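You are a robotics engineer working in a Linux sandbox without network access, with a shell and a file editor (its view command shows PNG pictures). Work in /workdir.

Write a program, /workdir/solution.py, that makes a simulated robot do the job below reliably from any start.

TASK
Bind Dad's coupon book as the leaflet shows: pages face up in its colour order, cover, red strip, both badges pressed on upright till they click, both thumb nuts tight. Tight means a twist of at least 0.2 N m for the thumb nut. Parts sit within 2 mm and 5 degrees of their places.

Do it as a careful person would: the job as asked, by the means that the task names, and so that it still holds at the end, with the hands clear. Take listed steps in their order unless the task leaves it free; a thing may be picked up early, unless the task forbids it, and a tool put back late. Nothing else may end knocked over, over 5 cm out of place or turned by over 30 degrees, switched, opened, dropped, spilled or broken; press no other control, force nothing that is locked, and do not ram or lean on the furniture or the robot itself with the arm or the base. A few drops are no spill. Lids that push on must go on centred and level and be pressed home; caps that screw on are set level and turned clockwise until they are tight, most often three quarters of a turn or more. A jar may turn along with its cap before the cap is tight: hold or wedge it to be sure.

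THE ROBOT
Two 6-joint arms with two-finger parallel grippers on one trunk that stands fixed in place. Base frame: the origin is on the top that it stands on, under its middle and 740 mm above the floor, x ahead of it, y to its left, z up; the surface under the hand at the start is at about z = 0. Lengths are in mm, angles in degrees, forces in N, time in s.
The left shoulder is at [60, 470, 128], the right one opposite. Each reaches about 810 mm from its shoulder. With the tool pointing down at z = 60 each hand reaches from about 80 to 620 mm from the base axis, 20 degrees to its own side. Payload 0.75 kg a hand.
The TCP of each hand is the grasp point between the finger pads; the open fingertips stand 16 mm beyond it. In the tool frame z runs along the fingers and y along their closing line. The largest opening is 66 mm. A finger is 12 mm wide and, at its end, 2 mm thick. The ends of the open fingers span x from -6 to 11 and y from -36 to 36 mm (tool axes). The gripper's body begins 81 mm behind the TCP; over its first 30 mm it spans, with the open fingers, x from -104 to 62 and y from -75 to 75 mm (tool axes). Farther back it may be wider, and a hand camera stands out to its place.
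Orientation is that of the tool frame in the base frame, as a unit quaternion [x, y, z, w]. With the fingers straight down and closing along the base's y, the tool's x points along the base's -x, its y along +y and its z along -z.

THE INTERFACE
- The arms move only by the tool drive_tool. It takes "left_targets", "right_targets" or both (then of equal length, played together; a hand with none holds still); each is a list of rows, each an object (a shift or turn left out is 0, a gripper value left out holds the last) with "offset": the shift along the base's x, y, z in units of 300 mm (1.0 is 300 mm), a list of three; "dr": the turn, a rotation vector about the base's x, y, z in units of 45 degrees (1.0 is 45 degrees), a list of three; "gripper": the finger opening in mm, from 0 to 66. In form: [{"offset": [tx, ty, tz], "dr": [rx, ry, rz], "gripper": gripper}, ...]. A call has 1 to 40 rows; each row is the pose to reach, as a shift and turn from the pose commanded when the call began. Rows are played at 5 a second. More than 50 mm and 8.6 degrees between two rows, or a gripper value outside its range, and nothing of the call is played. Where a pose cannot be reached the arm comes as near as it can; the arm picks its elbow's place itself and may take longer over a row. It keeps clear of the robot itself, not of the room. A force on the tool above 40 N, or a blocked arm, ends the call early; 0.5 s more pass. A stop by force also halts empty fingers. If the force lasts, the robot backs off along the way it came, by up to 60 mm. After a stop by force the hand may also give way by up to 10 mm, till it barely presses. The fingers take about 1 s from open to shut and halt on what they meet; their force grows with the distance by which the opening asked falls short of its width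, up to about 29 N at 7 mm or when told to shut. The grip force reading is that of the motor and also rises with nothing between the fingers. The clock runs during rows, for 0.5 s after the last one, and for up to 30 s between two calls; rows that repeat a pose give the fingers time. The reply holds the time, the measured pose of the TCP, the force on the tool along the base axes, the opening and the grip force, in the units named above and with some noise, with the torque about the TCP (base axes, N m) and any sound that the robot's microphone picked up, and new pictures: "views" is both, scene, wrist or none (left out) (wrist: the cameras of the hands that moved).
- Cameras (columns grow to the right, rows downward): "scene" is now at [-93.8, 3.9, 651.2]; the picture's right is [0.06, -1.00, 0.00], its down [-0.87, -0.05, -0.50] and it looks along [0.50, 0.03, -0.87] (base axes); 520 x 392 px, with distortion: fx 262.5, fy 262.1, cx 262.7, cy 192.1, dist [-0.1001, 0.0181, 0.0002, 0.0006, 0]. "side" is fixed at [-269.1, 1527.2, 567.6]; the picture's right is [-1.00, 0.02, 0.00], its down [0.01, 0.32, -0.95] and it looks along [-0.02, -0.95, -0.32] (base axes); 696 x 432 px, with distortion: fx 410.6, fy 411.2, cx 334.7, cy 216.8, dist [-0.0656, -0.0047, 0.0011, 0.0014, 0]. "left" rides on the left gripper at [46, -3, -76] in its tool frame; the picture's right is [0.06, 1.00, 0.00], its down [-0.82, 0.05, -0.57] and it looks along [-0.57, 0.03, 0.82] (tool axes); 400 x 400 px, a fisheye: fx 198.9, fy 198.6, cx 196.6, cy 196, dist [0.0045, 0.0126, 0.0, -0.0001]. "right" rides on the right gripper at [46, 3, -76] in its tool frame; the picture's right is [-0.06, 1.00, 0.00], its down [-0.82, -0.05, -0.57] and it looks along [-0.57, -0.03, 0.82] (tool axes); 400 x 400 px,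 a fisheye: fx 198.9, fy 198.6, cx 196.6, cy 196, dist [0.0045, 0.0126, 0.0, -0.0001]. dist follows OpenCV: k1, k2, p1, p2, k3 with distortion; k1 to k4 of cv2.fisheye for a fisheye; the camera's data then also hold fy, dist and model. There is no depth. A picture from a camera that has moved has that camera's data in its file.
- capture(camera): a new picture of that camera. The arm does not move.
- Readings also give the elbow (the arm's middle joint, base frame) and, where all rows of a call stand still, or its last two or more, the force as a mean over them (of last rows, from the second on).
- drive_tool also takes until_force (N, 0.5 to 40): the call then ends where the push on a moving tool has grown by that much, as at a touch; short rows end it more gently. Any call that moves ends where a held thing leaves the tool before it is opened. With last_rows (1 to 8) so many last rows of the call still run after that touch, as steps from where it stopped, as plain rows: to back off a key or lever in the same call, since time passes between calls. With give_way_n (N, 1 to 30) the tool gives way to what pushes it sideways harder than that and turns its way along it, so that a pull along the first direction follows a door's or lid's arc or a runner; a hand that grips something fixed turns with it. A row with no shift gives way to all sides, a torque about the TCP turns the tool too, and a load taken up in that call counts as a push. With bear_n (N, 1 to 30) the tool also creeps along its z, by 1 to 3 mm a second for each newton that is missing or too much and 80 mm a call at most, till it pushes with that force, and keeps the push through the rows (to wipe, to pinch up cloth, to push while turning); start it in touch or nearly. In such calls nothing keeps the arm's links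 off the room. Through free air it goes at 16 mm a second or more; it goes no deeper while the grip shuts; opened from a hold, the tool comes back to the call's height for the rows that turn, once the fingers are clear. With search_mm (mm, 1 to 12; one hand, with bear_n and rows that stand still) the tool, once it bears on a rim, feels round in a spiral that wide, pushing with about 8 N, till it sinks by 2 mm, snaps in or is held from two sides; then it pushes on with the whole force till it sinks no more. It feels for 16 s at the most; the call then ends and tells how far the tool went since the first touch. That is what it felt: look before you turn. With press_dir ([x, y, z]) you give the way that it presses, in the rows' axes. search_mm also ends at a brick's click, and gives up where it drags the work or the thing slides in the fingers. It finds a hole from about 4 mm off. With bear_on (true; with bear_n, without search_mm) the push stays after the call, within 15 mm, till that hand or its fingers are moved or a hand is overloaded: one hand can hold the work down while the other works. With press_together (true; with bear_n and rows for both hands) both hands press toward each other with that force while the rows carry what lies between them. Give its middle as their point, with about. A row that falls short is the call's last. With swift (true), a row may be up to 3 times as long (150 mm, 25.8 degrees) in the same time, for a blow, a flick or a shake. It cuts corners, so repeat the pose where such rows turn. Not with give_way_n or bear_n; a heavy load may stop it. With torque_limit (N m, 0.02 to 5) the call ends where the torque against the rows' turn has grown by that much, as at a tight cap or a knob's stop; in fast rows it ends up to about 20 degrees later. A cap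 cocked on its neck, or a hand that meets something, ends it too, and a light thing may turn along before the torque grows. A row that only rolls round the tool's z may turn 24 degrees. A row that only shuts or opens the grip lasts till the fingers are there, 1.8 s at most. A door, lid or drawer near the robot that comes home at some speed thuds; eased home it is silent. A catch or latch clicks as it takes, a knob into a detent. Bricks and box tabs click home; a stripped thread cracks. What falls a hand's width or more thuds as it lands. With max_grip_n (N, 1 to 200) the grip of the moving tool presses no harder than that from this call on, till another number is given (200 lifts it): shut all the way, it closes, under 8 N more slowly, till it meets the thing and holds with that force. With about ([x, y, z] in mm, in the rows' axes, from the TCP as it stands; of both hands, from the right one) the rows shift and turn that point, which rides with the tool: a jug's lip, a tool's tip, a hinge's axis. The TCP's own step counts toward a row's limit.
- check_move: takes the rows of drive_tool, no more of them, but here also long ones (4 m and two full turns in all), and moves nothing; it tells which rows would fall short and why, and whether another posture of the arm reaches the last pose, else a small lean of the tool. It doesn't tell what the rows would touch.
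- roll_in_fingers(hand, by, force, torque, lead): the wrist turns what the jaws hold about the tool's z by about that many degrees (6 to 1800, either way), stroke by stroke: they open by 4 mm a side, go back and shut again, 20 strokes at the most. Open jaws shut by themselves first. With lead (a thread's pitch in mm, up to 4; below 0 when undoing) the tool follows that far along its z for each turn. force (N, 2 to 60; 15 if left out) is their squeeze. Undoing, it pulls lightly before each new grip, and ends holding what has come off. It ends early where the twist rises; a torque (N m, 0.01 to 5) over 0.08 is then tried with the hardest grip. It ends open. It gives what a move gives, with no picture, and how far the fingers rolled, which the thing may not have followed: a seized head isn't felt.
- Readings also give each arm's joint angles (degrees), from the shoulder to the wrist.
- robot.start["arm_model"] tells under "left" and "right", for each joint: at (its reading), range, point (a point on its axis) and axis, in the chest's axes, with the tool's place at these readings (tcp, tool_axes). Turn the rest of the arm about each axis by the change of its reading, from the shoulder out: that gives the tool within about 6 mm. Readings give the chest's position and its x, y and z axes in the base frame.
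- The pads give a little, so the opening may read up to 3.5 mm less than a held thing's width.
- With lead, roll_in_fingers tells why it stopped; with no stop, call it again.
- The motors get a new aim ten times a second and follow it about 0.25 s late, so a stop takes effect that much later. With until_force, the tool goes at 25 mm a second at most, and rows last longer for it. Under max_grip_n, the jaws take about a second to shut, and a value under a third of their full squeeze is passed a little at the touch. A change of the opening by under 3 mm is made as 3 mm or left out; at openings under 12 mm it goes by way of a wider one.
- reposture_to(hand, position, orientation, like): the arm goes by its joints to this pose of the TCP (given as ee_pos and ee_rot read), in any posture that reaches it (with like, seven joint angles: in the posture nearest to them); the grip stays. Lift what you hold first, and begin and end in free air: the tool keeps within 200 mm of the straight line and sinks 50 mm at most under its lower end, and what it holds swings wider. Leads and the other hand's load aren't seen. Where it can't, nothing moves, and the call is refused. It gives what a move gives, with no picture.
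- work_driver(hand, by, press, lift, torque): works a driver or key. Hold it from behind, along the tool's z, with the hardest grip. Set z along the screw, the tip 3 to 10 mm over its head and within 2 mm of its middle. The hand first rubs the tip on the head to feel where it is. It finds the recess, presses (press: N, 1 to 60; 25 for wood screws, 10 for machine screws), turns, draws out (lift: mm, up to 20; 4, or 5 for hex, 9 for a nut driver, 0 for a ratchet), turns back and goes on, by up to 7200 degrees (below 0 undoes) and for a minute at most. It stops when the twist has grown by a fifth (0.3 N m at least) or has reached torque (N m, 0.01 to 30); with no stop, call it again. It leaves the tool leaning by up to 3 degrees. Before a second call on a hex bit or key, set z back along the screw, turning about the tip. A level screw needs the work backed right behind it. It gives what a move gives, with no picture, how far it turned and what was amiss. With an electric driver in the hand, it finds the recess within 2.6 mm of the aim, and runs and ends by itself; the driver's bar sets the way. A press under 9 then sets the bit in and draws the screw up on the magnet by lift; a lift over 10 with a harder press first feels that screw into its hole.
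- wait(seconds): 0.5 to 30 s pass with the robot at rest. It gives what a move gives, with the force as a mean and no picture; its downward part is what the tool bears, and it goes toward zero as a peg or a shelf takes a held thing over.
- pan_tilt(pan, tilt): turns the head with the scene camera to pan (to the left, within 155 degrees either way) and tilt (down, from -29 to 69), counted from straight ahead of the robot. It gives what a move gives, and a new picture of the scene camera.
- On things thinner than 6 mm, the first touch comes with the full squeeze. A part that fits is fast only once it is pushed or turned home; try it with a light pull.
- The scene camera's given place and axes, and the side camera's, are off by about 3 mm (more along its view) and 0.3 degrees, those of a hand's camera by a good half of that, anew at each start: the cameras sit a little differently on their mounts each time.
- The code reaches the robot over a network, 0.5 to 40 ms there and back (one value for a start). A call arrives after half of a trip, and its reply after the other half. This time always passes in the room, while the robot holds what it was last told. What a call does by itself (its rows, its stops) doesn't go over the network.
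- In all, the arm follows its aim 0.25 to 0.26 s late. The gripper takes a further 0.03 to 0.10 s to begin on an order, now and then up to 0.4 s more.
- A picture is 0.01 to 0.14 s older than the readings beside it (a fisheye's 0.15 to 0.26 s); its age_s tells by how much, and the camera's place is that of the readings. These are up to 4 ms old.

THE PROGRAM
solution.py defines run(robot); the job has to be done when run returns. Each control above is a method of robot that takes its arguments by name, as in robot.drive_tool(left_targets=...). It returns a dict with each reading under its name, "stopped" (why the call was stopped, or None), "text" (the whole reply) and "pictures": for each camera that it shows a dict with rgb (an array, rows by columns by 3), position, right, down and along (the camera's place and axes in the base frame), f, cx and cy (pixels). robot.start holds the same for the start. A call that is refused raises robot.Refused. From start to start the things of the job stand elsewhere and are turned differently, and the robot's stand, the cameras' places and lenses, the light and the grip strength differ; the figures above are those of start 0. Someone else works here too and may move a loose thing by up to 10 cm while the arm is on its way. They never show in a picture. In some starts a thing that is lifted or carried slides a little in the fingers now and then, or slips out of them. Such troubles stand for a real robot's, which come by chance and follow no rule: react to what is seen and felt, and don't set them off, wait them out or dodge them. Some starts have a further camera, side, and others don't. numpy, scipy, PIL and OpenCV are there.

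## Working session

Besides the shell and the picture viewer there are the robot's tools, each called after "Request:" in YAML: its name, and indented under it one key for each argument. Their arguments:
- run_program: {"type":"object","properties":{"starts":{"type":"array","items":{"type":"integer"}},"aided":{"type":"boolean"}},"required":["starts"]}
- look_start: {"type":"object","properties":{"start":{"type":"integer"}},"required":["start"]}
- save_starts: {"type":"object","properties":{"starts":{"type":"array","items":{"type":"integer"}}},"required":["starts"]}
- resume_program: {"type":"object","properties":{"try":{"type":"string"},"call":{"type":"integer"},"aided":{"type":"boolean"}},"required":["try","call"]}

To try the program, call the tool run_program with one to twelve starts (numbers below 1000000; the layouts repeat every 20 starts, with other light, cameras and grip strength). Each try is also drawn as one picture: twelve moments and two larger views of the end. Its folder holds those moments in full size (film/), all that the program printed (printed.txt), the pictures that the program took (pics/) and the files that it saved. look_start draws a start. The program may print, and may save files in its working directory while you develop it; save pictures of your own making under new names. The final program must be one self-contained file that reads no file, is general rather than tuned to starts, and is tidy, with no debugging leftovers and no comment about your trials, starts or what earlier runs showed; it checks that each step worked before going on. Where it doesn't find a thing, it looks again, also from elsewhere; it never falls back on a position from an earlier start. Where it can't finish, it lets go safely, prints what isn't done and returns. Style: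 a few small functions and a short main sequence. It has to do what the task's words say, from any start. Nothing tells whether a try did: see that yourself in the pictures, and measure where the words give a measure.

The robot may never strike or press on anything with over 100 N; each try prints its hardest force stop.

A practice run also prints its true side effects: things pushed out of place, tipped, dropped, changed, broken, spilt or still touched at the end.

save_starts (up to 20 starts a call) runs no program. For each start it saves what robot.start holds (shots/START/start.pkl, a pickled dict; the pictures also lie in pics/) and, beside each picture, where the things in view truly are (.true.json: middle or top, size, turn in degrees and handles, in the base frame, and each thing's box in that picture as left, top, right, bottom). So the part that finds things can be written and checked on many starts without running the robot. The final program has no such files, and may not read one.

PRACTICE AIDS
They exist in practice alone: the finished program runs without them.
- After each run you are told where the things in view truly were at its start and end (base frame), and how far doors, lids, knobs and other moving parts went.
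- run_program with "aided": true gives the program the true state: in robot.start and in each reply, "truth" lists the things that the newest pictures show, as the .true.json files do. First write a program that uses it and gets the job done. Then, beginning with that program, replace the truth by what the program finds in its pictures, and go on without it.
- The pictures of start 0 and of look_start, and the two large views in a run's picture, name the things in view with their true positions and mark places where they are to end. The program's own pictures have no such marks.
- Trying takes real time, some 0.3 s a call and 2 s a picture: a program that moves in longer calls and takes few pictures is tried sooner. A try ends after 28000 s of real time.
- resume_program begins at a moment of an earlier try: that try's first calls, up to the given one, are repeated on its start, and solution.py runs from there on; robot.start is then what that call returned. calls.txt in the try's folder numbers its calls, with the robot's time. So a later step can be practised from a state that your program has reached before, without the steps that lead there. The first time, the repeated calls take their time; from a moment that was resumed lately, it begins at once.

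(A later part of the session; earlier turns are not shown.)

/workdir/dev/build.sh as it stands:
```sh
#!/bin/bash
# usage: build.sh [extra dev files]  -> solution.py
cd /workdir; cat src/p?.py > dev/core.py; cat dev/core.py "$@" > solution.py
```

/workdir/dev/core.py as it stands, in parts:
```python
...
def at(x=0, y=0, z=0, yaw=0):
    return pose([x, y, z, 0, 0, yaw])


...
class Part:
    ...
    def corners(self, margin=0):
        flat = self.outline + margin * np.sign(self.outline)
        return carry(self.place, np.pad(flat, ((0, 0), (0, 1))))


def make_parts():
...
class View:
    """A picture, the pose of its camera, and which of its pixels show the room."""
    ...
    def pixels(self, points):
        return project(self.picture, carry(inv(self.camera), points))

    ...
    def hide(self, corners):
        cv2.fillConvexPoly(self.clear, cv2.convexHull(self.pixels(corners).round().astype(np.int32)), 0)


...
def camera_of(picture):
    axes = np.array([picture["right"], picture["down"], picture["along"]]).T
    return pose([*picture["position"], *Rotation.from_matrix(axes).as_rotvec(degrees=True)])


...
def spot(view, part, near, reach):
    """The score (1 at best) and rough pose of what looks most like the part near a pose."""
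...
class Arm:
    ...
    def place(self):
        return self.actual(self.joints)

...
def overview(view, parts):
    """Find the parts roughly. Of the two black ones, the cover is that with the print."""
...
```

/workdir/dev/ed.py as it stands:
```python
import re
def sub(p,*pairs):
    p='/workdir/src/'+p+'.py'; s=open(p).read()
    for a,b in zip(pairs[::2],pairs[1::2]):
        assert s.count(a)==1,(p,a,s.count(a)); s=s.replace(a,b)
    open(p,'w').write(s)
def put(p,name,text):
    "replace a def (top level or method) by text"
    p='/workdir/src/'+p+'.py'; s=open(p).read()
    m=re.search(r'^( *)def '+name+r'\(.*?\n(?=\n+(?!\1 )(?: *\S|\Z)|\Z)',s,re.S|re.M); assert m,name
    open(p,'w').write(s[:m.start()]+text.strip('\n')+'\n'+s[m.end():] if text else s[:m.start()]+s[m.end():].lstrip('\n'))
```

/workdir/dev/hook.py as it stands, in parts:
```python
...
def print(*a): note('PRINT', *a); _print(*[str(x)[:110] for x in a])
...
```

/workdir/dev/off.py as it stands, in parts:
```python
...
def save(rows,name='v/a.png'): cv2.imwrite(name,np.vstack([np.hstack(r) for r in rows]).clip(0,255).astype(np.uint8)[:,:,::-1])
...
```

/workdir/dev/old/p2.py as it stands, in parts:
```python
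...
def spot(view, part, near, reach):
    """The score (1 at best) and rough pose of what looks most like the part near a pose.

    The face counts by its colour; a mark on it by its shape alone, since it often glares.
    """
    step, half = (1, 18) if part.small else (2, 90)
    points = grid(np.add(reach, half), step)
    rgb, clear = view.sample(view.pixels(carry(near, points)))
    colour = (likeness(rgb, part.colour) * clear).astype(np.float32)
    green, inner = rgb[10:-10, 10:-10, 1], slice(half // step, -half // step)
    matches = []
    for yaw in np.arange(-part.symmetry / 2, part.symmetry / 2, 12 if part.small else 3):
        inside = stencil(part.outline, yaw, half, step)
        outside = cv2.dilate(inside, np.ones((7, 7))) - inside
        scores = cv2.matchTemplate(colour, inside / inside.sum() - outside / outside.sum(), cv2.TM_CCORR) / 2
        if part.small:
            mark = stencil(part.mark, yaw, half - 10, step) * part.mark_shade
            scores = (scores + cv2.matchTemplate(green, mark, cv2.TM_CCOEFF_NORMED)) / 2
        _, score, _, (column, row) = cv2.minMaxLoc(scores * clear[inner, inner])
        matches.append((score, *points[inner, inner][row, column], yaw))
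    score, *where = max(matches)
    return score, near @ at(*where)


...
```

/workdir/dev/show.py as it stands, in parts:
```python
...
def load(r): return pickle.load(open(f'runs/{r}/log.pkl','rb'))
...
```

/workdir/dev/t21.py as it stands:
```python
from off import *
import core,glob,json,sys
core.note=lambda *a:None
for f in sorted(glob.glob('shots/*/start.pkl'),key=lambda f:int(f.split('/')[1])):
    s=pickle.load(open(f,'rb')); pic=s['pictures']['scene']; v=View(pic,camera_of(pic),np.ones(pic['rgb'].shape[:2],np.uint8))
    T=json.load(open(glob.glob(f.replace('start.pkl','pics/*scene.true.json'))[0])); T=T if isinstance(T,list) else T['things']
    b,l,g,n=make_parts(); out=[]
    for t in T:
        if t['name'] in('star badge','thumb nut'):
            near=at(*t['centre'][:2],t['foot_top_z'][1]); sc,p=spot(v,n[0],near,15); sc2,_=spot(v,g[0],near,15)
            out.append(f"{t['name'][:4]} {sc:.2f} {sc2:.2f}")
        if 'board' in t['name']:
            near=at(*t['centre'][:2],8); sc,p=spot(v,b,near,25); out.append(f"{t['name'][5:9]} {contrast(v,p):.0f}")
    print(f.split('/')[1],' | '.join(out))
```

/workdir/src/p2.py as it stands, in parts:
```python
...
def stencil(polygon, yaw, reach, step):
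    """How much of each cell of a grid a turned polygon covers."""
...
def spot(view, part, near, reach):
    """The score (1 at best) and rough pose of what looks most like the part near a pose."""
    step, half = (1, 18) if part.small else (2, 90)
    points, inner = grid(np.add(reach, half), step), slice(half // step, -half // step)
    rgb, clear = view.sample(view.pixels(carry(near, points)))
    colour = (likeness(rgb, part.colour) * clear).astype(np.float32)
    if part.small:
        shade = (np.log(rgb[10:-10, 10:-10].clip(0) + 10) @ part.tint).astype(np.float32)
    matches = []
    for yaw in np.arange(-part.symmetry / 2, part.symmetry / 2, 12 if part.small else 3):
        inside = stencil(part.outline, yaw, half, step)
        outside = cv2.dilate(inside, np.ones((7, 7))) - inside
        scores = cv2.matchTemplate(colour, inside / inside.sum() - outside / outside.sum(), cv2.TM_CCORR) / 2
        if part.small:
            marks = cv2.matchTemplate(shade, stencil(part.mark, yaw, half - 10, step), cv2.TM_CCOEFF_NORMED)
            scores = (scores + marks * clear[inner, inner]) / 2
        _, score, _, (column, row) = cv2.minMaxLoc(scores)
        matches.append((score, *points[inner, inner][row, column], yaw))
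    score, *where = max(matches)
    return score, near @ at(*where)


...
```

```bash
cd /workdir && PYTHONPATH=$PYTHONPATH:dev python3 - <<'EOF'
from ed import *
sub('p2','''            marks = cv2.matchTemplate(shade, stencil(part.mark, yaw, half - 10, step), cv2.TM_CCOEFF_NORMED)
            scores = (scores + marks * clear[inner, inner]) / 2
''','''            mark = stencil(part.mark, yaw, half - 10, step)
            shape = cv2.matchTemplate(shade, mark, cv2.TM_CCOEFF_NORMED)
            strength = cv2.matchTemplate(shade, mark, cv2.TM_CCOEFF) / mark.sum()
            scores = (scores + np.minimum(shape, 6 * strength) * clear[inner, inner]) / 2
''')
EOF
cat >> dev/t21.py <<'EOF'
    P=[b]+l+g+n; overview(v,P); names=['back']+['coupon']*6+['front','strip','star','heart','nut','nut']
    print('   worst',max((round(min(norm(p.place[:2,3]-t['centre'][:2]) for t in T if k in t['name'])),p.name) for p,k in zip(P,names)))
EOF
dev/build.sh dev/hook.py; python3 dev/t21.py | paste - -
```

```text
0 back 5 | fron 64 | star 0.68 0.62 | thum 0.77 0.24 | thum 0.72 0.28	   worst (11, 'yellow page')
1 back 7 | fron 80 | star 0.67 0.61 | thum 0.67 0.30 | thum 0.70 0.29	   worst (15, 'white page')
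2 back 7 | fron 108 | star 0.69 0.61 | thum 0.81 0.21 | thum 0.78 0.30	   worst (12, 'orange page')
3 back 5 | fron 63 | star 0.67 0.56 | thum 0.76 0.20 | thum 0.74 0.23	   worst (9, 'yellow page')
4 back 8 | fron 92 | star 0.68 0.59 | thum 0.76 0.30 | thum 0.71 0.33	   worst (12, 'red page')
5 back 5 | fron 74 | star 0.69 0.60 | thum 0.73 0.28 | thum 0.67 0.25	   worst (17, 'yellow page')
6 back 34 | fron 105 | star 0.66 0.52 | thum 0.80 0.28 | thum 0.76 0.29	   worst (10, 'red page')
7 back 10 | fron 96 | star 0.70 0.61 | thum 0.76 0.29 | thum 0.74 0.34	   worst (13, 'yellow page')
8 back 8 | fron 101 | star 0.70 0.62 | thum 0.77 0.29 | thum 0.76 0.29	   worst (13, 'orange page')
9 back 9 | fron 80 | star 0.66 0.58 | thum 0.81 0.24 | thum 0.70 0.19	   worst (249, 'heart badge')
10 back 5 | fron 61 | star 0.68 0.56 | thum 0.78 0.19 | thum 0.56 0.25	   worst (7, 'blue page')
11 back 4 | fron 66 | star 0.68 0.60 | thum 0.77 0.26 | thum 0.73 0.27	   worst (6, 'white page')
12 back 6 | fron 121 | star 0.68 0.61 | thum 0.82 0.30 | thum 0.77 0.28	   worst (17, 'yellow page')
13 back 4 | fron 91 | star 0.70 0.61 | thum 0.78 0.31 | thum 0.74 0.30	   worst (7, 'yellow page')
14 back 4 | fron 74 | star 0.71 0.57 | thum 0.82 0.30 | thum 0.79 0.29	   worst (254, 'heart badge')
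15 back 5 | fron 57 | star 0.69 0.63 | thum 0.77 0.21 | thum 0.68 0.28	   worst (14, 'white page')
16 back 6 | fron 72 | star 0.66 0.57 | thum 0.81 0.30 | thum 0.74 0.26	   worst (17, 'white page')
17 back 8 | fron 64 | star 0.68 0.63 | thum 0.77 0.28 | thum 0.75 0.30	   worst (11, 'yellow page')
18 back 9 | fron 62 | star 0.65 0.58 | thum 0.72 0.22 | thum 0.70 0.29	   worst (16, 'yellow page')
19 back 37 | fron 94 | star 0.69 0.61 | thum 0.78 0.24 | thum 0.76 0.23	   worst (11, 'blue page')
```

```bash
cd /workdir && cat > dev/t22.py <<'EOF'
from off import *
import core,glob,json,sys
core.note=lambda *a:None
ims=[]
for k in (9,14,10,18):
    s=pickle.load(open(f'shots/{k}/start.pkl','rb')); pic=s['pictures']['scene']; v=View(pic,camera_of(pic),np.ones(pic['rgb'].shape[:2],np.uint8))
    b,l,g,n=make_parts(); overview(v,[b]+l+g[:1]); h=g[1]; im=cv2.resize(pic['rgb'],None,fx=1.5,fy=1.5)
    for i in range(3):
        sc,h.place=spot(v,h,at(310,0,15),(180,560)); v.hide(h.corners(8)); print(k,round(sc,2),h.place[:2,3]); cv2.circle(im,tuple((v.pixels(h.place[:3,3])*1.5).astype(int)),12+3*i,(0,255,0))
    ims.append(im[:400])
save([ims[:2],ims[2:]])
EOF
python3 dev/t22.py
```

```text
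9 0.4 [ 208. -134.]
9 0.38 [208. 175.]
9 0.37 [473. 294.]
14 0.41 [ 188. -120.]
14 0.4 [162. 159.]
14 0.37 [201. 444.]
10 0.56 [ 460. -117.]
10 0.39 [170. 245.]
10 0.38 [214. -86.]
18 0.55 [ 454. -160.]
18 0.37 [ 211. -128.]
18 0.36 [218. 486.]
```

View /workdir/v/a.png

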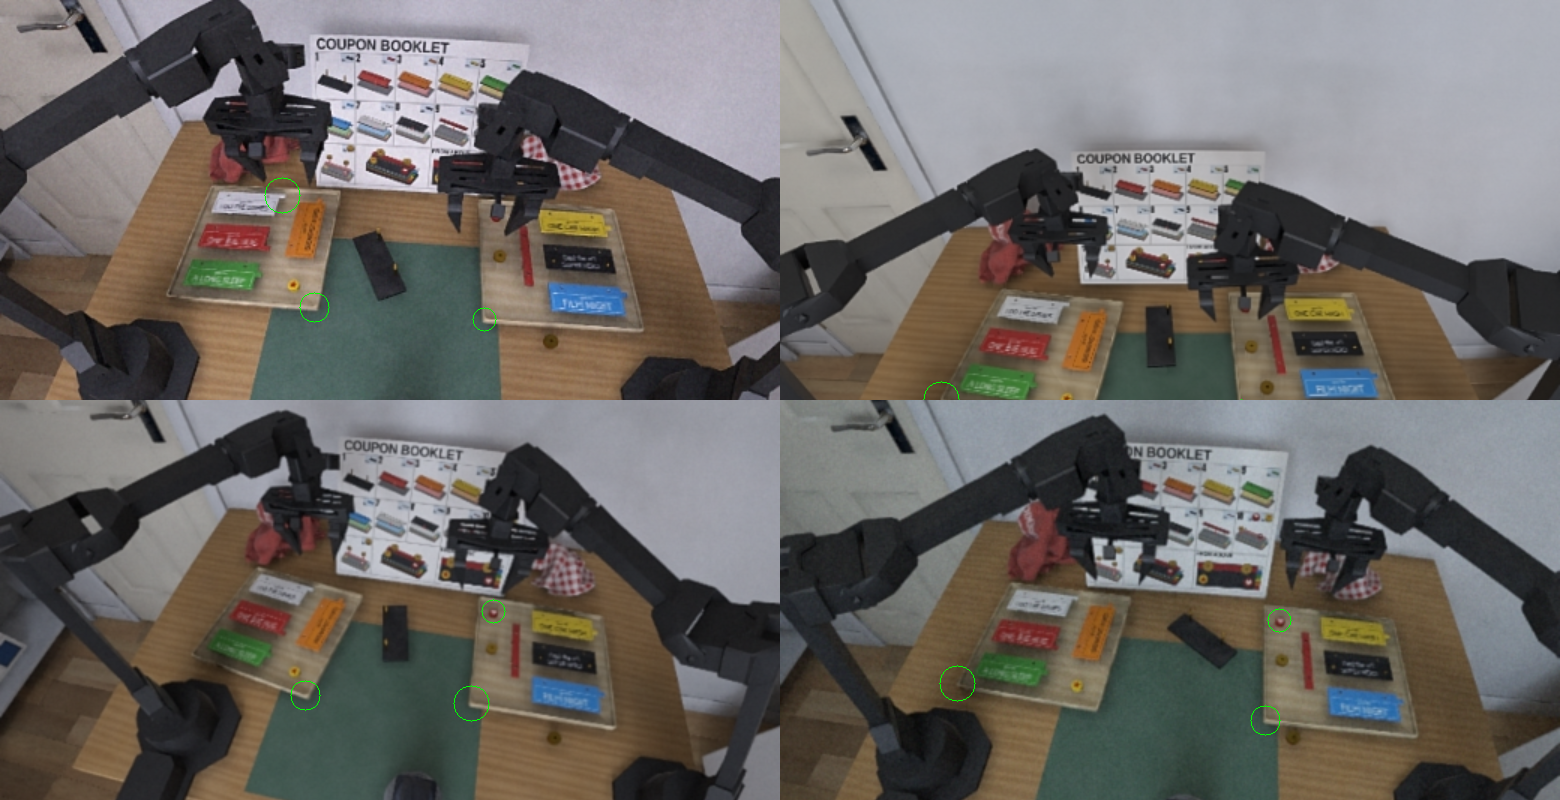

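```bash
cd /workdir; cat dev/build.sh; cat src/p1.py src/p3.py
```

```text
#!/bin/bash
# usage: build.sh [extra dev files]  -> solution.py
cd /workdir; cat src/p?.py > dev/core.py; cat dev/core.py "$@" > solution.py
"""Bind the coupon book: six pages, cover, strip, two badges and two thumb nuts.

The head camera finds the flat parts. Each arm then works out its own errors from
hand-camera pictures of them, and measures every part again before, while and after
it handles it. Poses are 4x4 matrices in the base frame, in mm and degrees. A part's
pose is that of the middle of its top face, a hand's that of its fingertips, z up.
"""
from dataclasses import dataclass

import cv2
import numpy as np
from numpy.linalg import inv, norm
from scipy.spatial.transform import Rotation


class Trouble(Exception):
    """A step did not work."""


# ---------------------------------------------------------------- geometry

def pose(six):
    """Pose(s) from a shift and a rotation vector."""
    six = np.array(six, float)
    matrix = np.tile(np.eye(4), six.shape[:-1] + (1, 1))
    matrix[..., :3, :3] = Rotation.from_rotvec(six[..., 3:], degrees=True).as_matrix()
    matrix[..., :3, 3] = six[..., :3]
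    return matrix


def at(x=0, y=0, z=0, yaw=0):
    return pose([x, y, z, 0, 0, yaw])


def gap(to, start):
    """Shift and rotation vector that lead from one pose to another."""
    turn = Rotation.from_matrix((to @ inv(start))[..., :3, :3]).as_rotvec(degrees=True)
    return np.concatenate([to[..., :3, 3] - start[..., :3, 3], turn], -1)


def yaw_of(place):
    return np.degrees(np.arctan2(place[1, 0], place[0, 0]))


def level(place):
    return at(*place[:3, 3], yaw_of(place))


def carry(place, points):
    return np.asarray(points, float) @ place[:3, :3].T + place[:3, 3]


def unit(vectors):
    return vectors / norm(vectors, axis=-1, keepdims=True)


def adjust(errors, values, spread, scales):
    """Robust least squares, for values that are expected within spread of zero."""
    prior = np.asarray(spread, float) ** -2
    for scale in scales:
        now = errors(values)
        slope = np.array([errors(values + step) - now for step in np.eye(len(values)) / 1e3]) * 1e3
        weighted = slope / (1 + (now / scale) ** 2)
        values = values - np.linalg.solve(weighted @ slope.T + np.diag(prior),
                                          weighted @ now + prior * values)
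    return values


# ------------------------------------------------------------------- parts

def rectangle(length, width):
    return np.array([(-1, -1), (1, -1), (1, 1), (-1, 1)]) * (length / 2, width / 2)


def rosette(radii):
    """Polygon with corners at these distances from its middle, the first one along x."""
    angle = np.linspace(0, 2 * np.pi, len(radii), endpoint=False)
    return np.c_[np.cos(angle), np.sin(angle)] * np.array(radii)[:, None]


BADGE, NUT, BORE = rosette([11] * 36), rosette([12.8] * 36), rosette([2.8] * 12)
STAR = rosette([8, 3.3] * 5)
LOBE = np.array([(5.5, 1.5), (6, 3), (5.7, 4.8), (4.7, 6), (3.2, 6.7), (1.6, 6.6), (0, 5.6)])
HEART = np.vstack([(4.1, 0), LOBE, (-5.6, 0), LOBE[::-1] * (1, -1)])
PAGE_ORDER = "red", "orange", "yellow", "green", "blue", "white"
TABLE, TRAY, RACK, POST_TOP = 0, 6, 18, 47
POSTS = (-45, 20), (45, 20)


@dataclass(eq=False)
class Part:
    name: str
    colour: str
    outline: np.ndarray
    thickness: float
    rest: float                 # height of what it is laid out on
    seat: np.ndarray            # its place in the book, whose spine is toward y and tabs toward x
    symmetry: float = 180       # the turn after which its shape repeats
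    mark: np.ndarray = None     # outline of the emblem or hole of a small part, upright along x
    tint: tuple = None          # how the mark differs from the face in red, green and blue
    place: np.ndarray = None    # where it was last seen

    @property
    def width(self):
        return np.ptp(self.outline[:, 1])

    @property
    def small(self):
        return self.mark is not None

    def corners(self, margin=0):
        flat = self.outline + margin * np.sign(self.outline)
        return carry(self.place, np.pad(flat, ((0, 0), (0, 1))))


def make_parts():
    board = Part("back board", "black", rectangle(152, 58), 8, TABLE, at(6, 0, 8))
    leaves = [Part(colour + " page", colour, rectangle(140, 58), 3, RACK, at(z=11 + 3 * index))
              for index, colour in enumerate(PAGE_ORDER)]
    leaves += [Part("cover", "black", rectangle(140, 58), 3, RACK, at(z=29)),
               Part("strip", "red", rectangle(140, 16), 5, RACK, at(0, 20, 34))]
    badges = [Part("star badge", "yellow", BADGE, 9, TRAY, at(-54, -12, 38, 90), 72, STAR, (1, -1, 0)),
              Part("heart badge", "red", BADGE, 9, TRAY, at(54, -12, 38, 90), 360, HEART, (0, 1, 0))]
    nuts = [Part(name, "brass", NUT, 14, TRAY, at(*post, 48), 1, BORE, (-1, 0, 0))
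            for name, post in zip(("first thumb nut", "second thumb nut"), POSTS)]
    return board, leaves, badges, nuts


class Book:
    """The parts that are in place, and those that are not yet."""

    def __init__(self, parts):
        self.bound, self.loose = [], parts
        self.site = at(235, np.mean([part.place[1, 3] for part in parts if not part.small]) / 4, 0, 180)

    @property
    def sheets(self):
        return [part for part in self.bound if not part.small]

    def seat(self, part):
        """Where a part belongs, going by where the top sheet was last seen."""
        if not self.bound:
            return self.site @ part.seat
        top = self.sheets[-1]
        return level(top.place) @ inv(top.seat) @ part.seat


# -------------------------------------------------------------------- arms

REAL_JOINTS = [0, 1, 3, 4, 5, 6]
TIPS = pose([0, 0, 16, 0, 180, 0])                    # the hand's frame in the tool's
DRAG = np.array([0.11, 0.7, 0.5, 0.18, 0.2, 0.2])     # how far friction holds each joint back
RUN_UP = np.array([1.2, -1.8, -1.6, 2, 2, 2])         # the joints' way into an exact stop
FINGER = np.array([(-13, -2, -1), (3, -2, -1), (-13, 4, -1), (-26, 22, 51),
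                   (-33, 60, 71), (28, -2, 66), (28, 0, 91), (28, 60, 91)])
# Likely size of an arm's errors: its stand, its joints' zeros, their sag, its camera's mount
ERROR_SPREAD = np.array([[6, 6, 6, 0.5, 0.5, 0.5], [3] * 6, [0.05, 0.3, 0.3, 0.05, 0.2, 0.05],
                         [2, 2, 3, 0.35, 0.25, 0.25]])
CRUISE = 70


class Arm:
    """One arm with its gripper and camera, and a model of where they truly are."""

    def __init__(self, robot, hand):
        self.robot, self.hand, self.side = robot, hand, 1 if hand == "left" else -1
        model, chest = robot.start["arm_model"][hand], np.array(robot.start["chest position"])
        self.zero, self.range, points, axes = (np.array(model[key], float)[REAL_JOINTS]
                                               for key in ("at", "range", "point", "axis"))
        self.shoulder = points[1] + chest
        self.twists = np.zeros((6, 4, 4))
        self.twists[:, :3, :3] = np.cross(np.eye(3), unit(axes)[:, None])
        self.twists[:, :3, 3] = np.cross(points + chest, unit(axes))
        turn = Rotation.from_matrix(np.transpose(model["tool_axes"]))
        self.home = pose([*(model["tcp"] + chest), *turn.as_rotvec(degrees=True)]) @ TIPS
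        self.errors, self.drag, self.lead = np.zeros((4, 6)), np.zeros(6), np.zeros(6)
        self.read(robot.start)
        self.goal, self.aim = self.joints, level(self.place) @ inv(TIPS)
        self.mount = inv(self.place) @ camera_of(robot.start["pictures"][hand])
        self.held = None        # pose of the part in the fingers, in the hand's frame

    def nominal(self, joints):
        """The hand's pose as the robot reads it."""
        place = np.eye(4)
        for twist, angle in zip(self.twists, np.radians(joints - self.zero).T[..., None, None]):
            place = place @ (np.eye(4) + np.sin(angle) * twist + (1 - np.cos(angle)) * twist @ twist)
        return place @ self.home

    def actual(self, joints):
        """The hand's pose with the arm's errors."""
        stand, zeros, sag, _ = self.errors
        return pose(stand) @ self.nominal(joints + zeros + sag * (80 - joints[..., 2:3]) / 40)

    def solve(self, target, joints, model):
        """The joint angles near the given ones that bring the hand to a pose, or None."""
        for _ in range(30):
            error = gap(target, model(joints + np.eye(7, 6, -1) / 1e3))
            if abs(error[0]).max() < 1e-3:
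                return joints
            step = np.linalg.lstsq((error[0] - error[1:]).T * 1e3, error[0], rcond=None)[0]
            joints = joints + step * min(1, 15 / abs(step).max())
        return None

    def posture(self, place):
        """Rough joint angles for a pose with the fingers down."""
        x, y, _ = place[:3, 3] - self.shoulder
        swing = np.degrees(np.arctan2(-self.side * y, x))
        return np.array([swing, 10, 80, 0, 90, (swing + self.side * yaw_of(place) + 180) % 360 - 180])

    def joints_for(self, place):
        joints = self.solve(place, self.posture(place), self.actual)
        if joints is None or np.any(joints != joints.clip(*(self.range + (4, -4)).T)):
            raise Trouble(f"{place[:3, 3].round()} is out of the {self.hand} arm's reach")
        return joints

    def handiest(self, place):
        """A pose or its half turn, whichever needs less roll of the wrist."""
        return place @ at(yaw=180 * (abs(self.posture(place)[5]) > 90))

    def read(self, reply):
        self.reply, self.opening = reply, reply[self.hand + "_opening"]
        turn = Rotation.from_quat(reply[self.hand + "_ee_rot"]).as_rotvec(degrees=True)
        coarse = np.array(reply[self.hand + "_joint angles"])[REAL_JOINTS]
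        fine = self.solve(pose([*reply[self.hand + "_ee_pos"], *turn]) @ TIPS, coarse, self.nominal)
        self.joints = coarse if fine is None else fine

    @property
    def place(self):
        return self.actual(self.joints)

    def camera(self, joints):
        return self.actual(joints) @ self.mount @ pose(self.errors[3])

    def look(self):
        """Take a picture, with the fingers and the lens's rim masked out."""
        self.play([self.goal], views="wrist")
        picture = self.reply["pictures"][self.hand]
        view = View(picture, self.camera(self.joints), np.zeros(picture["rgb"].shape[:2], np.uint8),
                    self.joints)
        cv2.circle(view.clear, (round(picture["cx"]), round(picture["cy"])), 214, 1, -1)
        for side in (1, -1):
            view.hide(carry(self.place, (FINGER + (0, self.opening / 2, 0)) * (1, side, 1)))
        return view

    def play(self, path, gripper=None, **options):
        """Take the joints along a path, aiming ahead of each by its drag and by its lead."""
        for first in range(0, len(path), 40):
            start, rows = self.aim, []
            for joints in path[first:first + 40]:
                self.drag = np.clip(self.drag + 2 * (joints - self.goal), -DRAG, DRAG)
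                self.goal, self.aim = joints, self.nominal(joints + self.drag + self.lead) @ inv(TIPS)
                step = gap(self.aim, start)
                rows.append({"offset": list(step[:3] / 300), "dr": list(step[3:] / 45)})
            if gripper is not None:
                rows[0]["gripper"] = gripper
            self.read(self.robot.drive_tool(**{self.hand + "_targets": rows}, **options))
            if stop := self.reply["stopped"]:
                self.goal, self.aim = self.joints, self.nominal(self.joints) @ inv(TIPS)
                if "left the tool" in stop or not options.keys() & {"torque_limit", "search_mm"}:
                    raise Trouble(stop)

    def learn(self, share):
        """Allow for this share of the last miss in the moves to come."""
        miss = share * (self.goal - self.joints)
        self.goal, self.lead = self.goal - miss, self.lead + miss

    def line(self, start, target, stride):
        """Joint angles along a straight way of the hand, with the wrist kept in its range."""
        origin, end = self.actual(start)[:3, 3], self.joints_for(target)
        swing = max(abs(end - start).max(), abs((end - start) @ (1, 0, 0, 0, 0, -1)))
        count = int(max(norm(target[:3, 3] - origin) / stride, swing / 7)) + 1
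        path = []
        for share in np.arange(1, count + 1) / count:
            joints = start + share * (end - start)
            place = self.actual(joints)
            place[:3, 3] = origin + share * (target[:3, 3] - origin)
            path.append(self.solve(place, joints, self.actual))
        return path

    def move(self, *targets, stride=22, **options):
        path = [self.goal]
        for target in targets:
            path += self.line(path[-1], target, stride)
        self.play(path[1:] + path[-1:], **options)

    def rise(self, height, stride=4, **options):
        """Go straight up, or down if the height is below zero."""
        self.move(at(z=height) @ self.actual(self.goal), stride=stride, **options)

    def travel(self, target, **options):
        """Go to a pose by a way that is above everything on the table."""
        ends = [at(z=CRUISE - place[2, 3]) @ place
                for place in (self.actual(self.goal), target) if place[2, 3] < CRUISE]
        self.move(*ends, target, **options)
        self.learn(0.5)

    def settle(self, target, within):
        """Stop exactly at a pose. Joints that stick make no small steps, so each try has a run-up."""
        self.move(target)
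        joints = self.goal
        for attempt in range(12):
            self.play([joints + RUN_UP * share
                       for share in (0.5, 1, 1, 0.6, 0.35, 0.2, 0.1, 0.04, 0, 0, 0)])
            x, y, z, *turn = gap(target, self.place)
            note("   settle", np.array([x, y, z, *turn]))
            if norm([x, y, z / 5, turn[2] * 0.8]) < within * (1 + attempt / 8):
                return
            self.learn(0.4 if attempt else 0.8)
        raise Trouble(f"the {self.hand} hand does not come to rest where it should")

    def lean(self, depth, **options):
        """Aim deeper than the hand can go, the way the joints give, so that it presses straight down."""
        heights = self.actual(self.joints + np.eye(7, 6, -1) / 1e3)[:, 2, 3]
        slope = (heights[1:] - heights[0]) * 1e3
        self.play([self.goal - slope * step / (slope @ slope)
                   for step in np.linspace(0, depth, int(abs(depth) / 4) + 2)], **options)

    def roll(self, angle, stride, **options):
        """Turn the wrist clockwise, which frees the other joints from their drag."""
        self.drag = np.zeros(6)
        end = self.goal - (0, 0, 0, 0, 0, self.side * angle)
        self.play([*np.linspace(self.goal, end, int(abs(angle) / stride) + 2), end], **options)

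    def grip(self, opening):
        self.play([self.goal] * 4, gripper=min(opening, 66))

    def park(self):
        self.travel(at(*self.shoulder[:2], 214) @ at(240), gripper=66)
```

```bash
cd /workdir; cat src/p4.py src/p5.py
```

```text
# ----------------------------------------------------------- finding things

LYING = np.array([5, 5, 1, 0.3, 0.3, 10])       # leeway of a pose that is being refined
UNSURE = np.array([20, 20, 20, 6, 6, 10])
LEVEL = np.array([20, 20, 10, 0.3, 0.3, 10])
PADS = np.array([(x, y, 0) for x in (-6, -4, -2) for y in (-33, 33)])


def calibrate(arm, views, parts):
    """Fit the arm's errors so that its views agree on the parts and on the open fingertips."""
    sightings = []
    for view in views:
        for index, part in enumerate(parts):
            if norm(part.place[:2, 3] - view.camera[:2, 3]) < 240:
                share, place = refine(view, part, spot(view, part, part.place, 70)[1], UNSURE)
                if share > 0.7:
                    sightings.append((trace(view, part, place, 2), index))
        sightings.append((Edges(view, arm.actual(view.joints), PADS, unit(PADS * (0, -1, 0)), "black", 12), None))

    def errors(values):
        arm.errors = values[:24].reshape(4, 6)
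        places = [part.place @ at(*shift) for part, shift in zip(parts, values[24:].reshape(-1, 4))]
        for view in views:
            view.camera = arm.camera(view.joints)
        return np.concatenate([edges.misses(arm.actual(edges.view.joints) if index is None else places[index])
                               for edges, index in sightings])

    spread = np.r_[ERROR_SPREAD.ravel(), (8, 8, 0.1, 3) * len(parts)]
    values = adjust(errors, 0 * spread, spread, (30, 20, 10, 5, 3, 2, 1, 1, 0.5, 0.5))
    fitting = abs(errors(values)) < 1
    note("cal", arm.hand, len(sightings), len(fitting), fitting.mean(), arm.errors.ravel())
    return fitting.sum() > 600 and fitting.mean() > 0.6


def tour(arm, parts):
    """Views of the arm's side of the table and of its middle, with the hand turned every way."""
    side = arm.side
    x, y = np.mean([part.place[:2, 3] for part in parts if part.place[1, 3] * side > 0], 0)
    for place in (at(x, y, 190), at(x, y, 100, 80 * side), at(260, 60 * side, 150, 70 * side),
                  at(280, 0, 120), at(300, 60 * side, 130, -90 * side),
                  at(x - 30, y - 50 * side, 140, -175 * side), at(x, y, 100, -80 * side)):
        arm.travel(place)
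        yield arm.look()


def head_view(robot):
    picture = robot.pan_tilt(pan=0, tilt=62)["pictures"]["scene"]
    return View(picture, camera_of(picture), np.ones(picture["rgb"].shape[:2], np.uint8))


def contrast(view, place):
    """How much print shows round a place."""
    return view.sample(view.pixels(carry(place, grid((30, 6), 1))))[0].std((0, 1)).sum()


def overview(view, parts):
    """Find the parts roughly. Of the two black ones, the cover is that with the print."""
    board, cover = (part for part in parts if part.colour == "black")
    for order in parts, parts[1:] + parts[:1]:
        view.clear[:] = 1
        for part in order:
            score, place = spot(view, part, at(310, 0, part.rest + part.thickness), (180, 560))
            part.place = at(*place[:3, 3]) if part.small else place
            view.hide(part.corners(8))
            note("scene", part.name, score, part.place)
        if contrast(view, cover.place) > contrast(view, board.place):
            return


def survey(arms, parts):
    """Find the parts, and let each arm learn its errors from the sheets."""
    sheets = [part for part in parts if not part.small]
    for arm in arms:
        arm.park()
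    for arm in arms:
        for _ in range(3):
            overview(head_view(arm.robot), parts)
            learnt = calibrate(arm, list(tour(arm, sheets[1:])), sheets)
            arm.errors *= learnt
            arm.park()
            if learnt:
                break
        else:
            raise Trouble(f"the {arm.hand} hand's camera does not show the parts")


def sight(view, part, reach, spread):
    """Look for a part near its last place. If it shows clearly, note its place."""
    score, rough = spot(view, part, level(part.place), reach)
    share, place = refine(view, part, rough, spread)
    note("  see", part.name, score, share, place, gap(place, part.place))
    if seen := score > 0.3 and share > 0.6:
        part.place = place
    return seen


def right_way_round(views, part):
    """Of a sheet's pose and its half turn, that with the posts at the spine or the print below it."""
    def evidence(view, place):
        if part.name == "back board":
            tips = np.vstack([grid(2, 1) + (*post, POST_TOP - 3) for post in POSTS])
            rgb, clear = view.sample(view.pixels(carry(place @ inv(part.seat), tips)))
            return ((likeness(rgb, "brass") + 1) * clear).mean()
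        return contrast(view, place @ at(0, -17))

    note("  facing", [[round(float(evidence(view, place)), 2) for view in views] for place in (part.place, part.place @ at(yaw=180))])
    return max(part.place, part.place @ at(yaw=180), key=lambda place: sum(evidence(view, place) for view in views))


def measure(arm, part):
    """Measure a part's pose in two views that cross. Tells whether it was near its last place."""
    spread, sightings = LEVEL if part.small else UNSURE, []
    for yaw, shift in (90, 35), (0, 10), (45, 25), (135, 0):
        arm.travel(arm.handiest(level(part.place) @ at(yaw=yaw)) @ at(shift, 0, 55), gripper=66)
        view = arm.look()
        if sight(view, part, 60, spread):
            sightings = sightings[-1:] + [trace(view, part, part.place, 2)]
        if len(sightings) == 2:
            def misses(six):
                return np.concatenate([edges.misses(part.place @ pose(six)) for edges in sightings])
            change = adjust(misses, np.zeros(6), spread, (10, 5, 2, 1, 0.5))
            note(" measured", part.name, np.mean(abs(misses(change)) < 1), (part.place @ pose(change))[:3, 3], yaw_of(part.place @ pose(change)), (part.place @ pose(change))[2, :2] * 57.3)
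            if np.mean(abs(misses(change)) < 1) > 0.6:
                part.place = part.place @ pose(change)
                if np.ptp(part.corners()[:, 2]) < 4:
                    part.place = level(part.place)
                if part.width > 50:
                    part.place = right_way_round([edges.view for edges in sightings], part)
                return True
    return False


def locate(arm, part, book):
    """Measure a part. If it has moved, look for it from higher up and with the head camera."""
    last = at(*part.place[:2, 3], TRAY + part.thickness)
    for attempt in range(5):
        if measure(arm, part):
            return
        if attempt % 2:
            arm.park()
            view = head_view(arm.robot)
        else:
            arm.travel(arm.handiest(last @ at(yaw=45 * attempt)) @ at(-20, 0, 170))
            view = arm.look()
        for other in book.loose + book.sheets[-2:] * (part in book.loose):
            if other is not part:
                view.hide(other.corners(5))
        score, part.place = spot(view, part, last, 130 + 40 * attempt)
        note("SEARCH", part.name, score, part.place)
    raise Trouble(f"the {part.name} is not to be seen")


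# ---------------------------------------------------------------- handling

SHEET_IN_HAND = np.array([5, 2, 3, 2, 6, 2])
DISC_IN_HAND = np.array([0.1, 2, 5, 0.3, 0.3, 3])
NUDGES = (0, 0), (0, 0), (0.9, 0), (-0.9, 0), (0, 0.9), (0, -0.9)
TIGHT = 0.35        # N m, with a margin over the 0.2 that is asked


def close_on(arm, part, hand, depth):
    """Grip a part this far below its top, after a last look that it is still there."""
    arm.move(hand @ at(z=8), gripper=min(66, part.width + 14))
    arm.settle(hand @ at(z=8), 1.5)
    if not sight(arm.look(), part, 10, LYING) or abs((inv(arm.place) @ part.place)[:2, 3]).max() > 3.5:
        raise Trouble(f"the {part.name} has moved")
    arm.rise(-8 - depth)
    arm.held = inv(arm.place) @ part.place
    arm.grip(0)
    note(" gripped", part.name, arm.opening, arm.held)
    if abs(arm.opening + 1.5 - part.width) > 3:
        raise Trouble(f"the fingers missed the {part.name}")


def check_grip(arm, part, spread=None):
    """See how a part sits in the fingers. Gives the view, with the part masked out."""
    view = arm.look()
    if spread is None:
        spread = DISC_IN_HAND if part.small else SHEET_IN_HAND
    share, place = refine(view, part, arm.place @ arm.held, spread)
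    note("  held", part.name, share, inv(arm.place) @ place)
    if share > 0.5:
        arm.held = inv(arm.place) @ place
    if arm.opening < 5:
        raise Trouble(f"the {part.name} has slipped out")
    part.place = arm.place @ arm.held
    view.hide(part.corners(1))
    return view


def pick(arm, part):
    on_rack = abs(part.corners()[:, 2] - part.thickness - RACK).max() < 2.2
    depth = 10 if on_rack and not part.small else min(part.thickness - 0.5, 9)
    close_on(arm, part, arm.handiest(part.place), depth)
    if part.small:
        check_grip(arm, part, LYING)
    arm.rise(25, 6)


def release(arm, part):
    part.place, arm.held = arm.place @ arm.held, None
    arm.grip(part.width + 10)
    arm.rise(30, 6)


def lay(arm, part, place):
    """Set a held part down on the table or a tray."""
    arm.travel(at(z=15) @ place @ inv(arm.held))
    check_grip(arm, part)
    arm.move(at(z=-1) @ place @ inv(arm.held), stride=3)
    release(arm, part)


def sight_book(arm, part, book):
    """Look past the held part at the book, from across it. Gives the view."""
    top = book.sheets[-1]
    arm.travel(arm.handiest(book.seat(top) @ inv(top.seat) @ at(z=66, yaw=90)) @ at(30))
    view = check_grip(arm, part)
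    if not sight(view, top, 10, LYING * (1, 1, 0.3, 1, 1, 1)):
        raise Trouble("the book has moved")
    return view


def offer(arm, place, travel):
    """Bring the held part exactly to a place, and then straight down."""
    arm.move(at(z=12) @ place @ inv(arm.held))
    arm.settle(place @ inv(arm.held), 0.5)
    arm.rise(-travel, 3)


def press(arm, depth):
    """Press down on what the hand touches, and ease off again. Tells whether it clicked."""
    rest = arm.goal
    arm.lean(depth)
    clicked = "heard" in arm.reply
    arm.play(np.linspace(arm.goal, rest, 4))
    return clicked or "heard" in arm.reply


# ------------------------------------------------------------------- steps

def lay_board(arm, board, book):
    """Lay the back board where both hands reach it."""
    lay(arm, board, book.seat(board))


def onto_posts(arm, part, book):
    """Lower a leaf or a nut until the posts have entered its holes."""
    for nudge in NUDGES:
        sight_book(arm, part, book)
        above = book.seat(part) @ at(*nudge, POST_TOP + 1 + part.thickness - part.seat[2, 3])
        if part.small:
            above = arm.handiest(above)
            arm.held = at(*arm.held[:3, 3])
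        offer(arm, above, 8)
        check_grip(arm, part)
        note(" PROBE", part.name, gap(part.place, above))
        if gap(part.place, above)[2] < -5:
            return
        arm.rise(15)
    raise Trouble(f"the {part.name} does not go onto the posts")


def add_leaf(arm, leaf, book):
    """Thread a leaf, and let it go when the fingers are just over the stack."""
    onto_posts(arm, leaf, book)
    for _ in range(5):
        way = arm.place[2, 3] - book.sheets[-1].place[2, 3] - 1.5
        note("  down", way, gap(arm.place, arm.actual(arm.goal)))
        if way < 1.5 or gap(arm.place, arm.actual(arm.goal))[2] > 6:
            break
        arm.rise(-min(way, 9), 3)
    release(arm, leaf)
    leaf.place = book.seat(leaf)
    for _ in range(2):
        if not measure(arm, leaf) or seated(leaf, book):
            return
        spine = arm.handiest(leaf.place @ inv(leaf.seat) @ at(0, 18, leaf.seat[2, 3]))
        arm.move(level(spine) @ at(z=12), gripper=0)
        arm.settle(level(spine) @ at(z=8), 1.5)
        arm.rise(-8)
        press(arm, 10)
        arm.rise(30, 6)
        leaf.place = book.seat(leaf)


def add_badge(arm, badge, book):
    """Press a badge onto its stud on the cover until it clicks."""
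    cover, strip = book.sheets[-2:]
    for _ in range(3):
        view = sight_book(arm, badge, book)
        view.hide(strip.corners(3))
        share, cover.place = refine(view, cover, book.seat(cover), LYING * (1, 1, 0.3, 1, 1, 1))
        note("  cover", share, gap(cover.place, book.seat(cover)))
        offer(arm, level(cover.place) @ inv(cover.seat) @ badge.seat @ at(z=7), 8)
        clicked = "heard" in arm.reply or press(arm, 22)
        note(" PRESSED", clicked, arm.place @ arm.held)
        if not clicked:
            arm.play([arm.goal] * 3, bear_n=25, search_mm=4)
            clicked = "heard" in arm.reply
        if clicked:
            return release(arm, badge)
        arm.rise(15)
    raise Trouble(f"the {badge.name} does not click on")


def add_nut(arm, nut, book):
    """Set a nut on its post and start it on the thread."""
    onto_posts(arm, nut, book)
    arm.rise(-3)
    arm.lean(6)
    arm.roll(160 + arm.side * arm.goal[5], 15)
    arm.lean(-4)
    release(arm, nut)


def twist(arm, nut, angle, stride, push, limit):
    """Turn a nut in a fresh grip, pressing the book down. Tells whether the twist reached the limit."""
    hand = at(*nut.place[:3, 3])
    hand = hand @ at(yaw=160 - arm.side * arm.posture(hand)[5])
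    arm.move(hand @ at(z=15))
    close_on(arm, nut, hand, 7)
    arm.lean(push)
    note("  rolling", arm.place[:3, 3], arm.reply[arm.hand + "_ft_force"], arm.reply[arm.hand + "_torque"], arm.joints[5])
    arm.roll(angle, stride, torque_limit=limit)
    stop = arm.reply["stopped"]
    note("  rolled", arm.place[:3, 3], arm.reply[arm.hand + "_ft_force"], arm.reply[arm.hand + "_torque"], arm.joints[5])
    if not stop:
        arm.lean(4 - push)
    height = nut.place[2, 3]
    release(arm, nut)
    nut.place = at(*nut.place[:2, 3], height - 0.6 * (not stop))
    return stop


def tighten(arm, nut):
    """Spin a nut down onto the strip, then twist it tight."""
    if not (any(twist(arm, nut, 320, 15, 6, 0.12) for _ in range(12))
            and any(twist(arm, nut, 90, 5, push, TIGHT) for push in (14, 18, 22))):
        raise Trouble(f"the {nut.name} does not get tight")


def seated(part, book):
    """Whether a part lies on its posts or stud; a nut has 4 mm of thread still to go."""
    seat = book.seat(part)
    x, y, _, _, _, yaw = gap(part.place, seat)
    note(" SEATED?", part.name, gap(part.place, seat))
    yaw = (yaw + part.symmetry / 2) % part.symmetry - part.symmetry / 2
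    return norm([x, y]) < 7 and abs(yaw) < 5 and (part.corners()[:, 2] - seat[2, 3]).max() < (7 if part.colour == "brass" else 2.2)


def let_go(arm, part, place):
    """After trouble, lay back what the hand still holds, and get clear."""
    if arm.held is not None:
        if abs(arm.opening + 1.5 - part.width) < 3:
            return lay(arm, part, place)
        release(arm, part)


def fit(arms, part, book, step):
    """Bring a part into its place by a step, and see that it sits there."""
    for _ in range(5):
        arm = min(arms, key=lambda arm: norm(arm.shoulder - part.place[:3, 3]))
        note("=====", part.name, arm.hand, arm.reply["clock"])
        for other in arms:
            if other is not arm and other.place[2, 3] < 190:
                other.park()
        origin = part.place
        try:
            if book.bound and (arm.place[2, 3] > 190 or _):
                locate(arm, book.sheets[-1], book)
            locate(arm, part, book)
            if not seated(part, book):
                origin = part.place
                pick(arm, part)
                step(arm, part, book)
                if step is not add_leaf:
                    locate(arm, part, book)
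            if seated(part, book):
                return arm
        except Trouble as trouble:
            print(f"{part.name}: {trouble}")
            let_go(arm, part, origin)
    raise Trouble(f"the {part.name} does not get into its place")


def run(robot):
    arms = Arm(robot, "left"), Arm(robot, "right")
    board, leaves, badges, nuts = make_parts()
    loose = [board, *leaves, *badges, *nuts]
    try:
        survey(arms, loose)
        book = Book(loose)
        for parts, step in ([board], lay_board), (leaves, add_leaf), (badges, add_badge), (nuts, add_nut):
            for part in parts:
                checkpoint(arms, book)
                arm = fit(arms, part, book, step)
                if part in nuts:
                    tighten(arm, part)
                book.bound.append(loose.pop(0))
        print("The book is bound.")
    except (Trouble, robot.Refused) as trouble:
        print(f"Not done: {', '.join(part.name for part in loose)} ({trouble}).")
    for arm in arms:
        arm.park()
```

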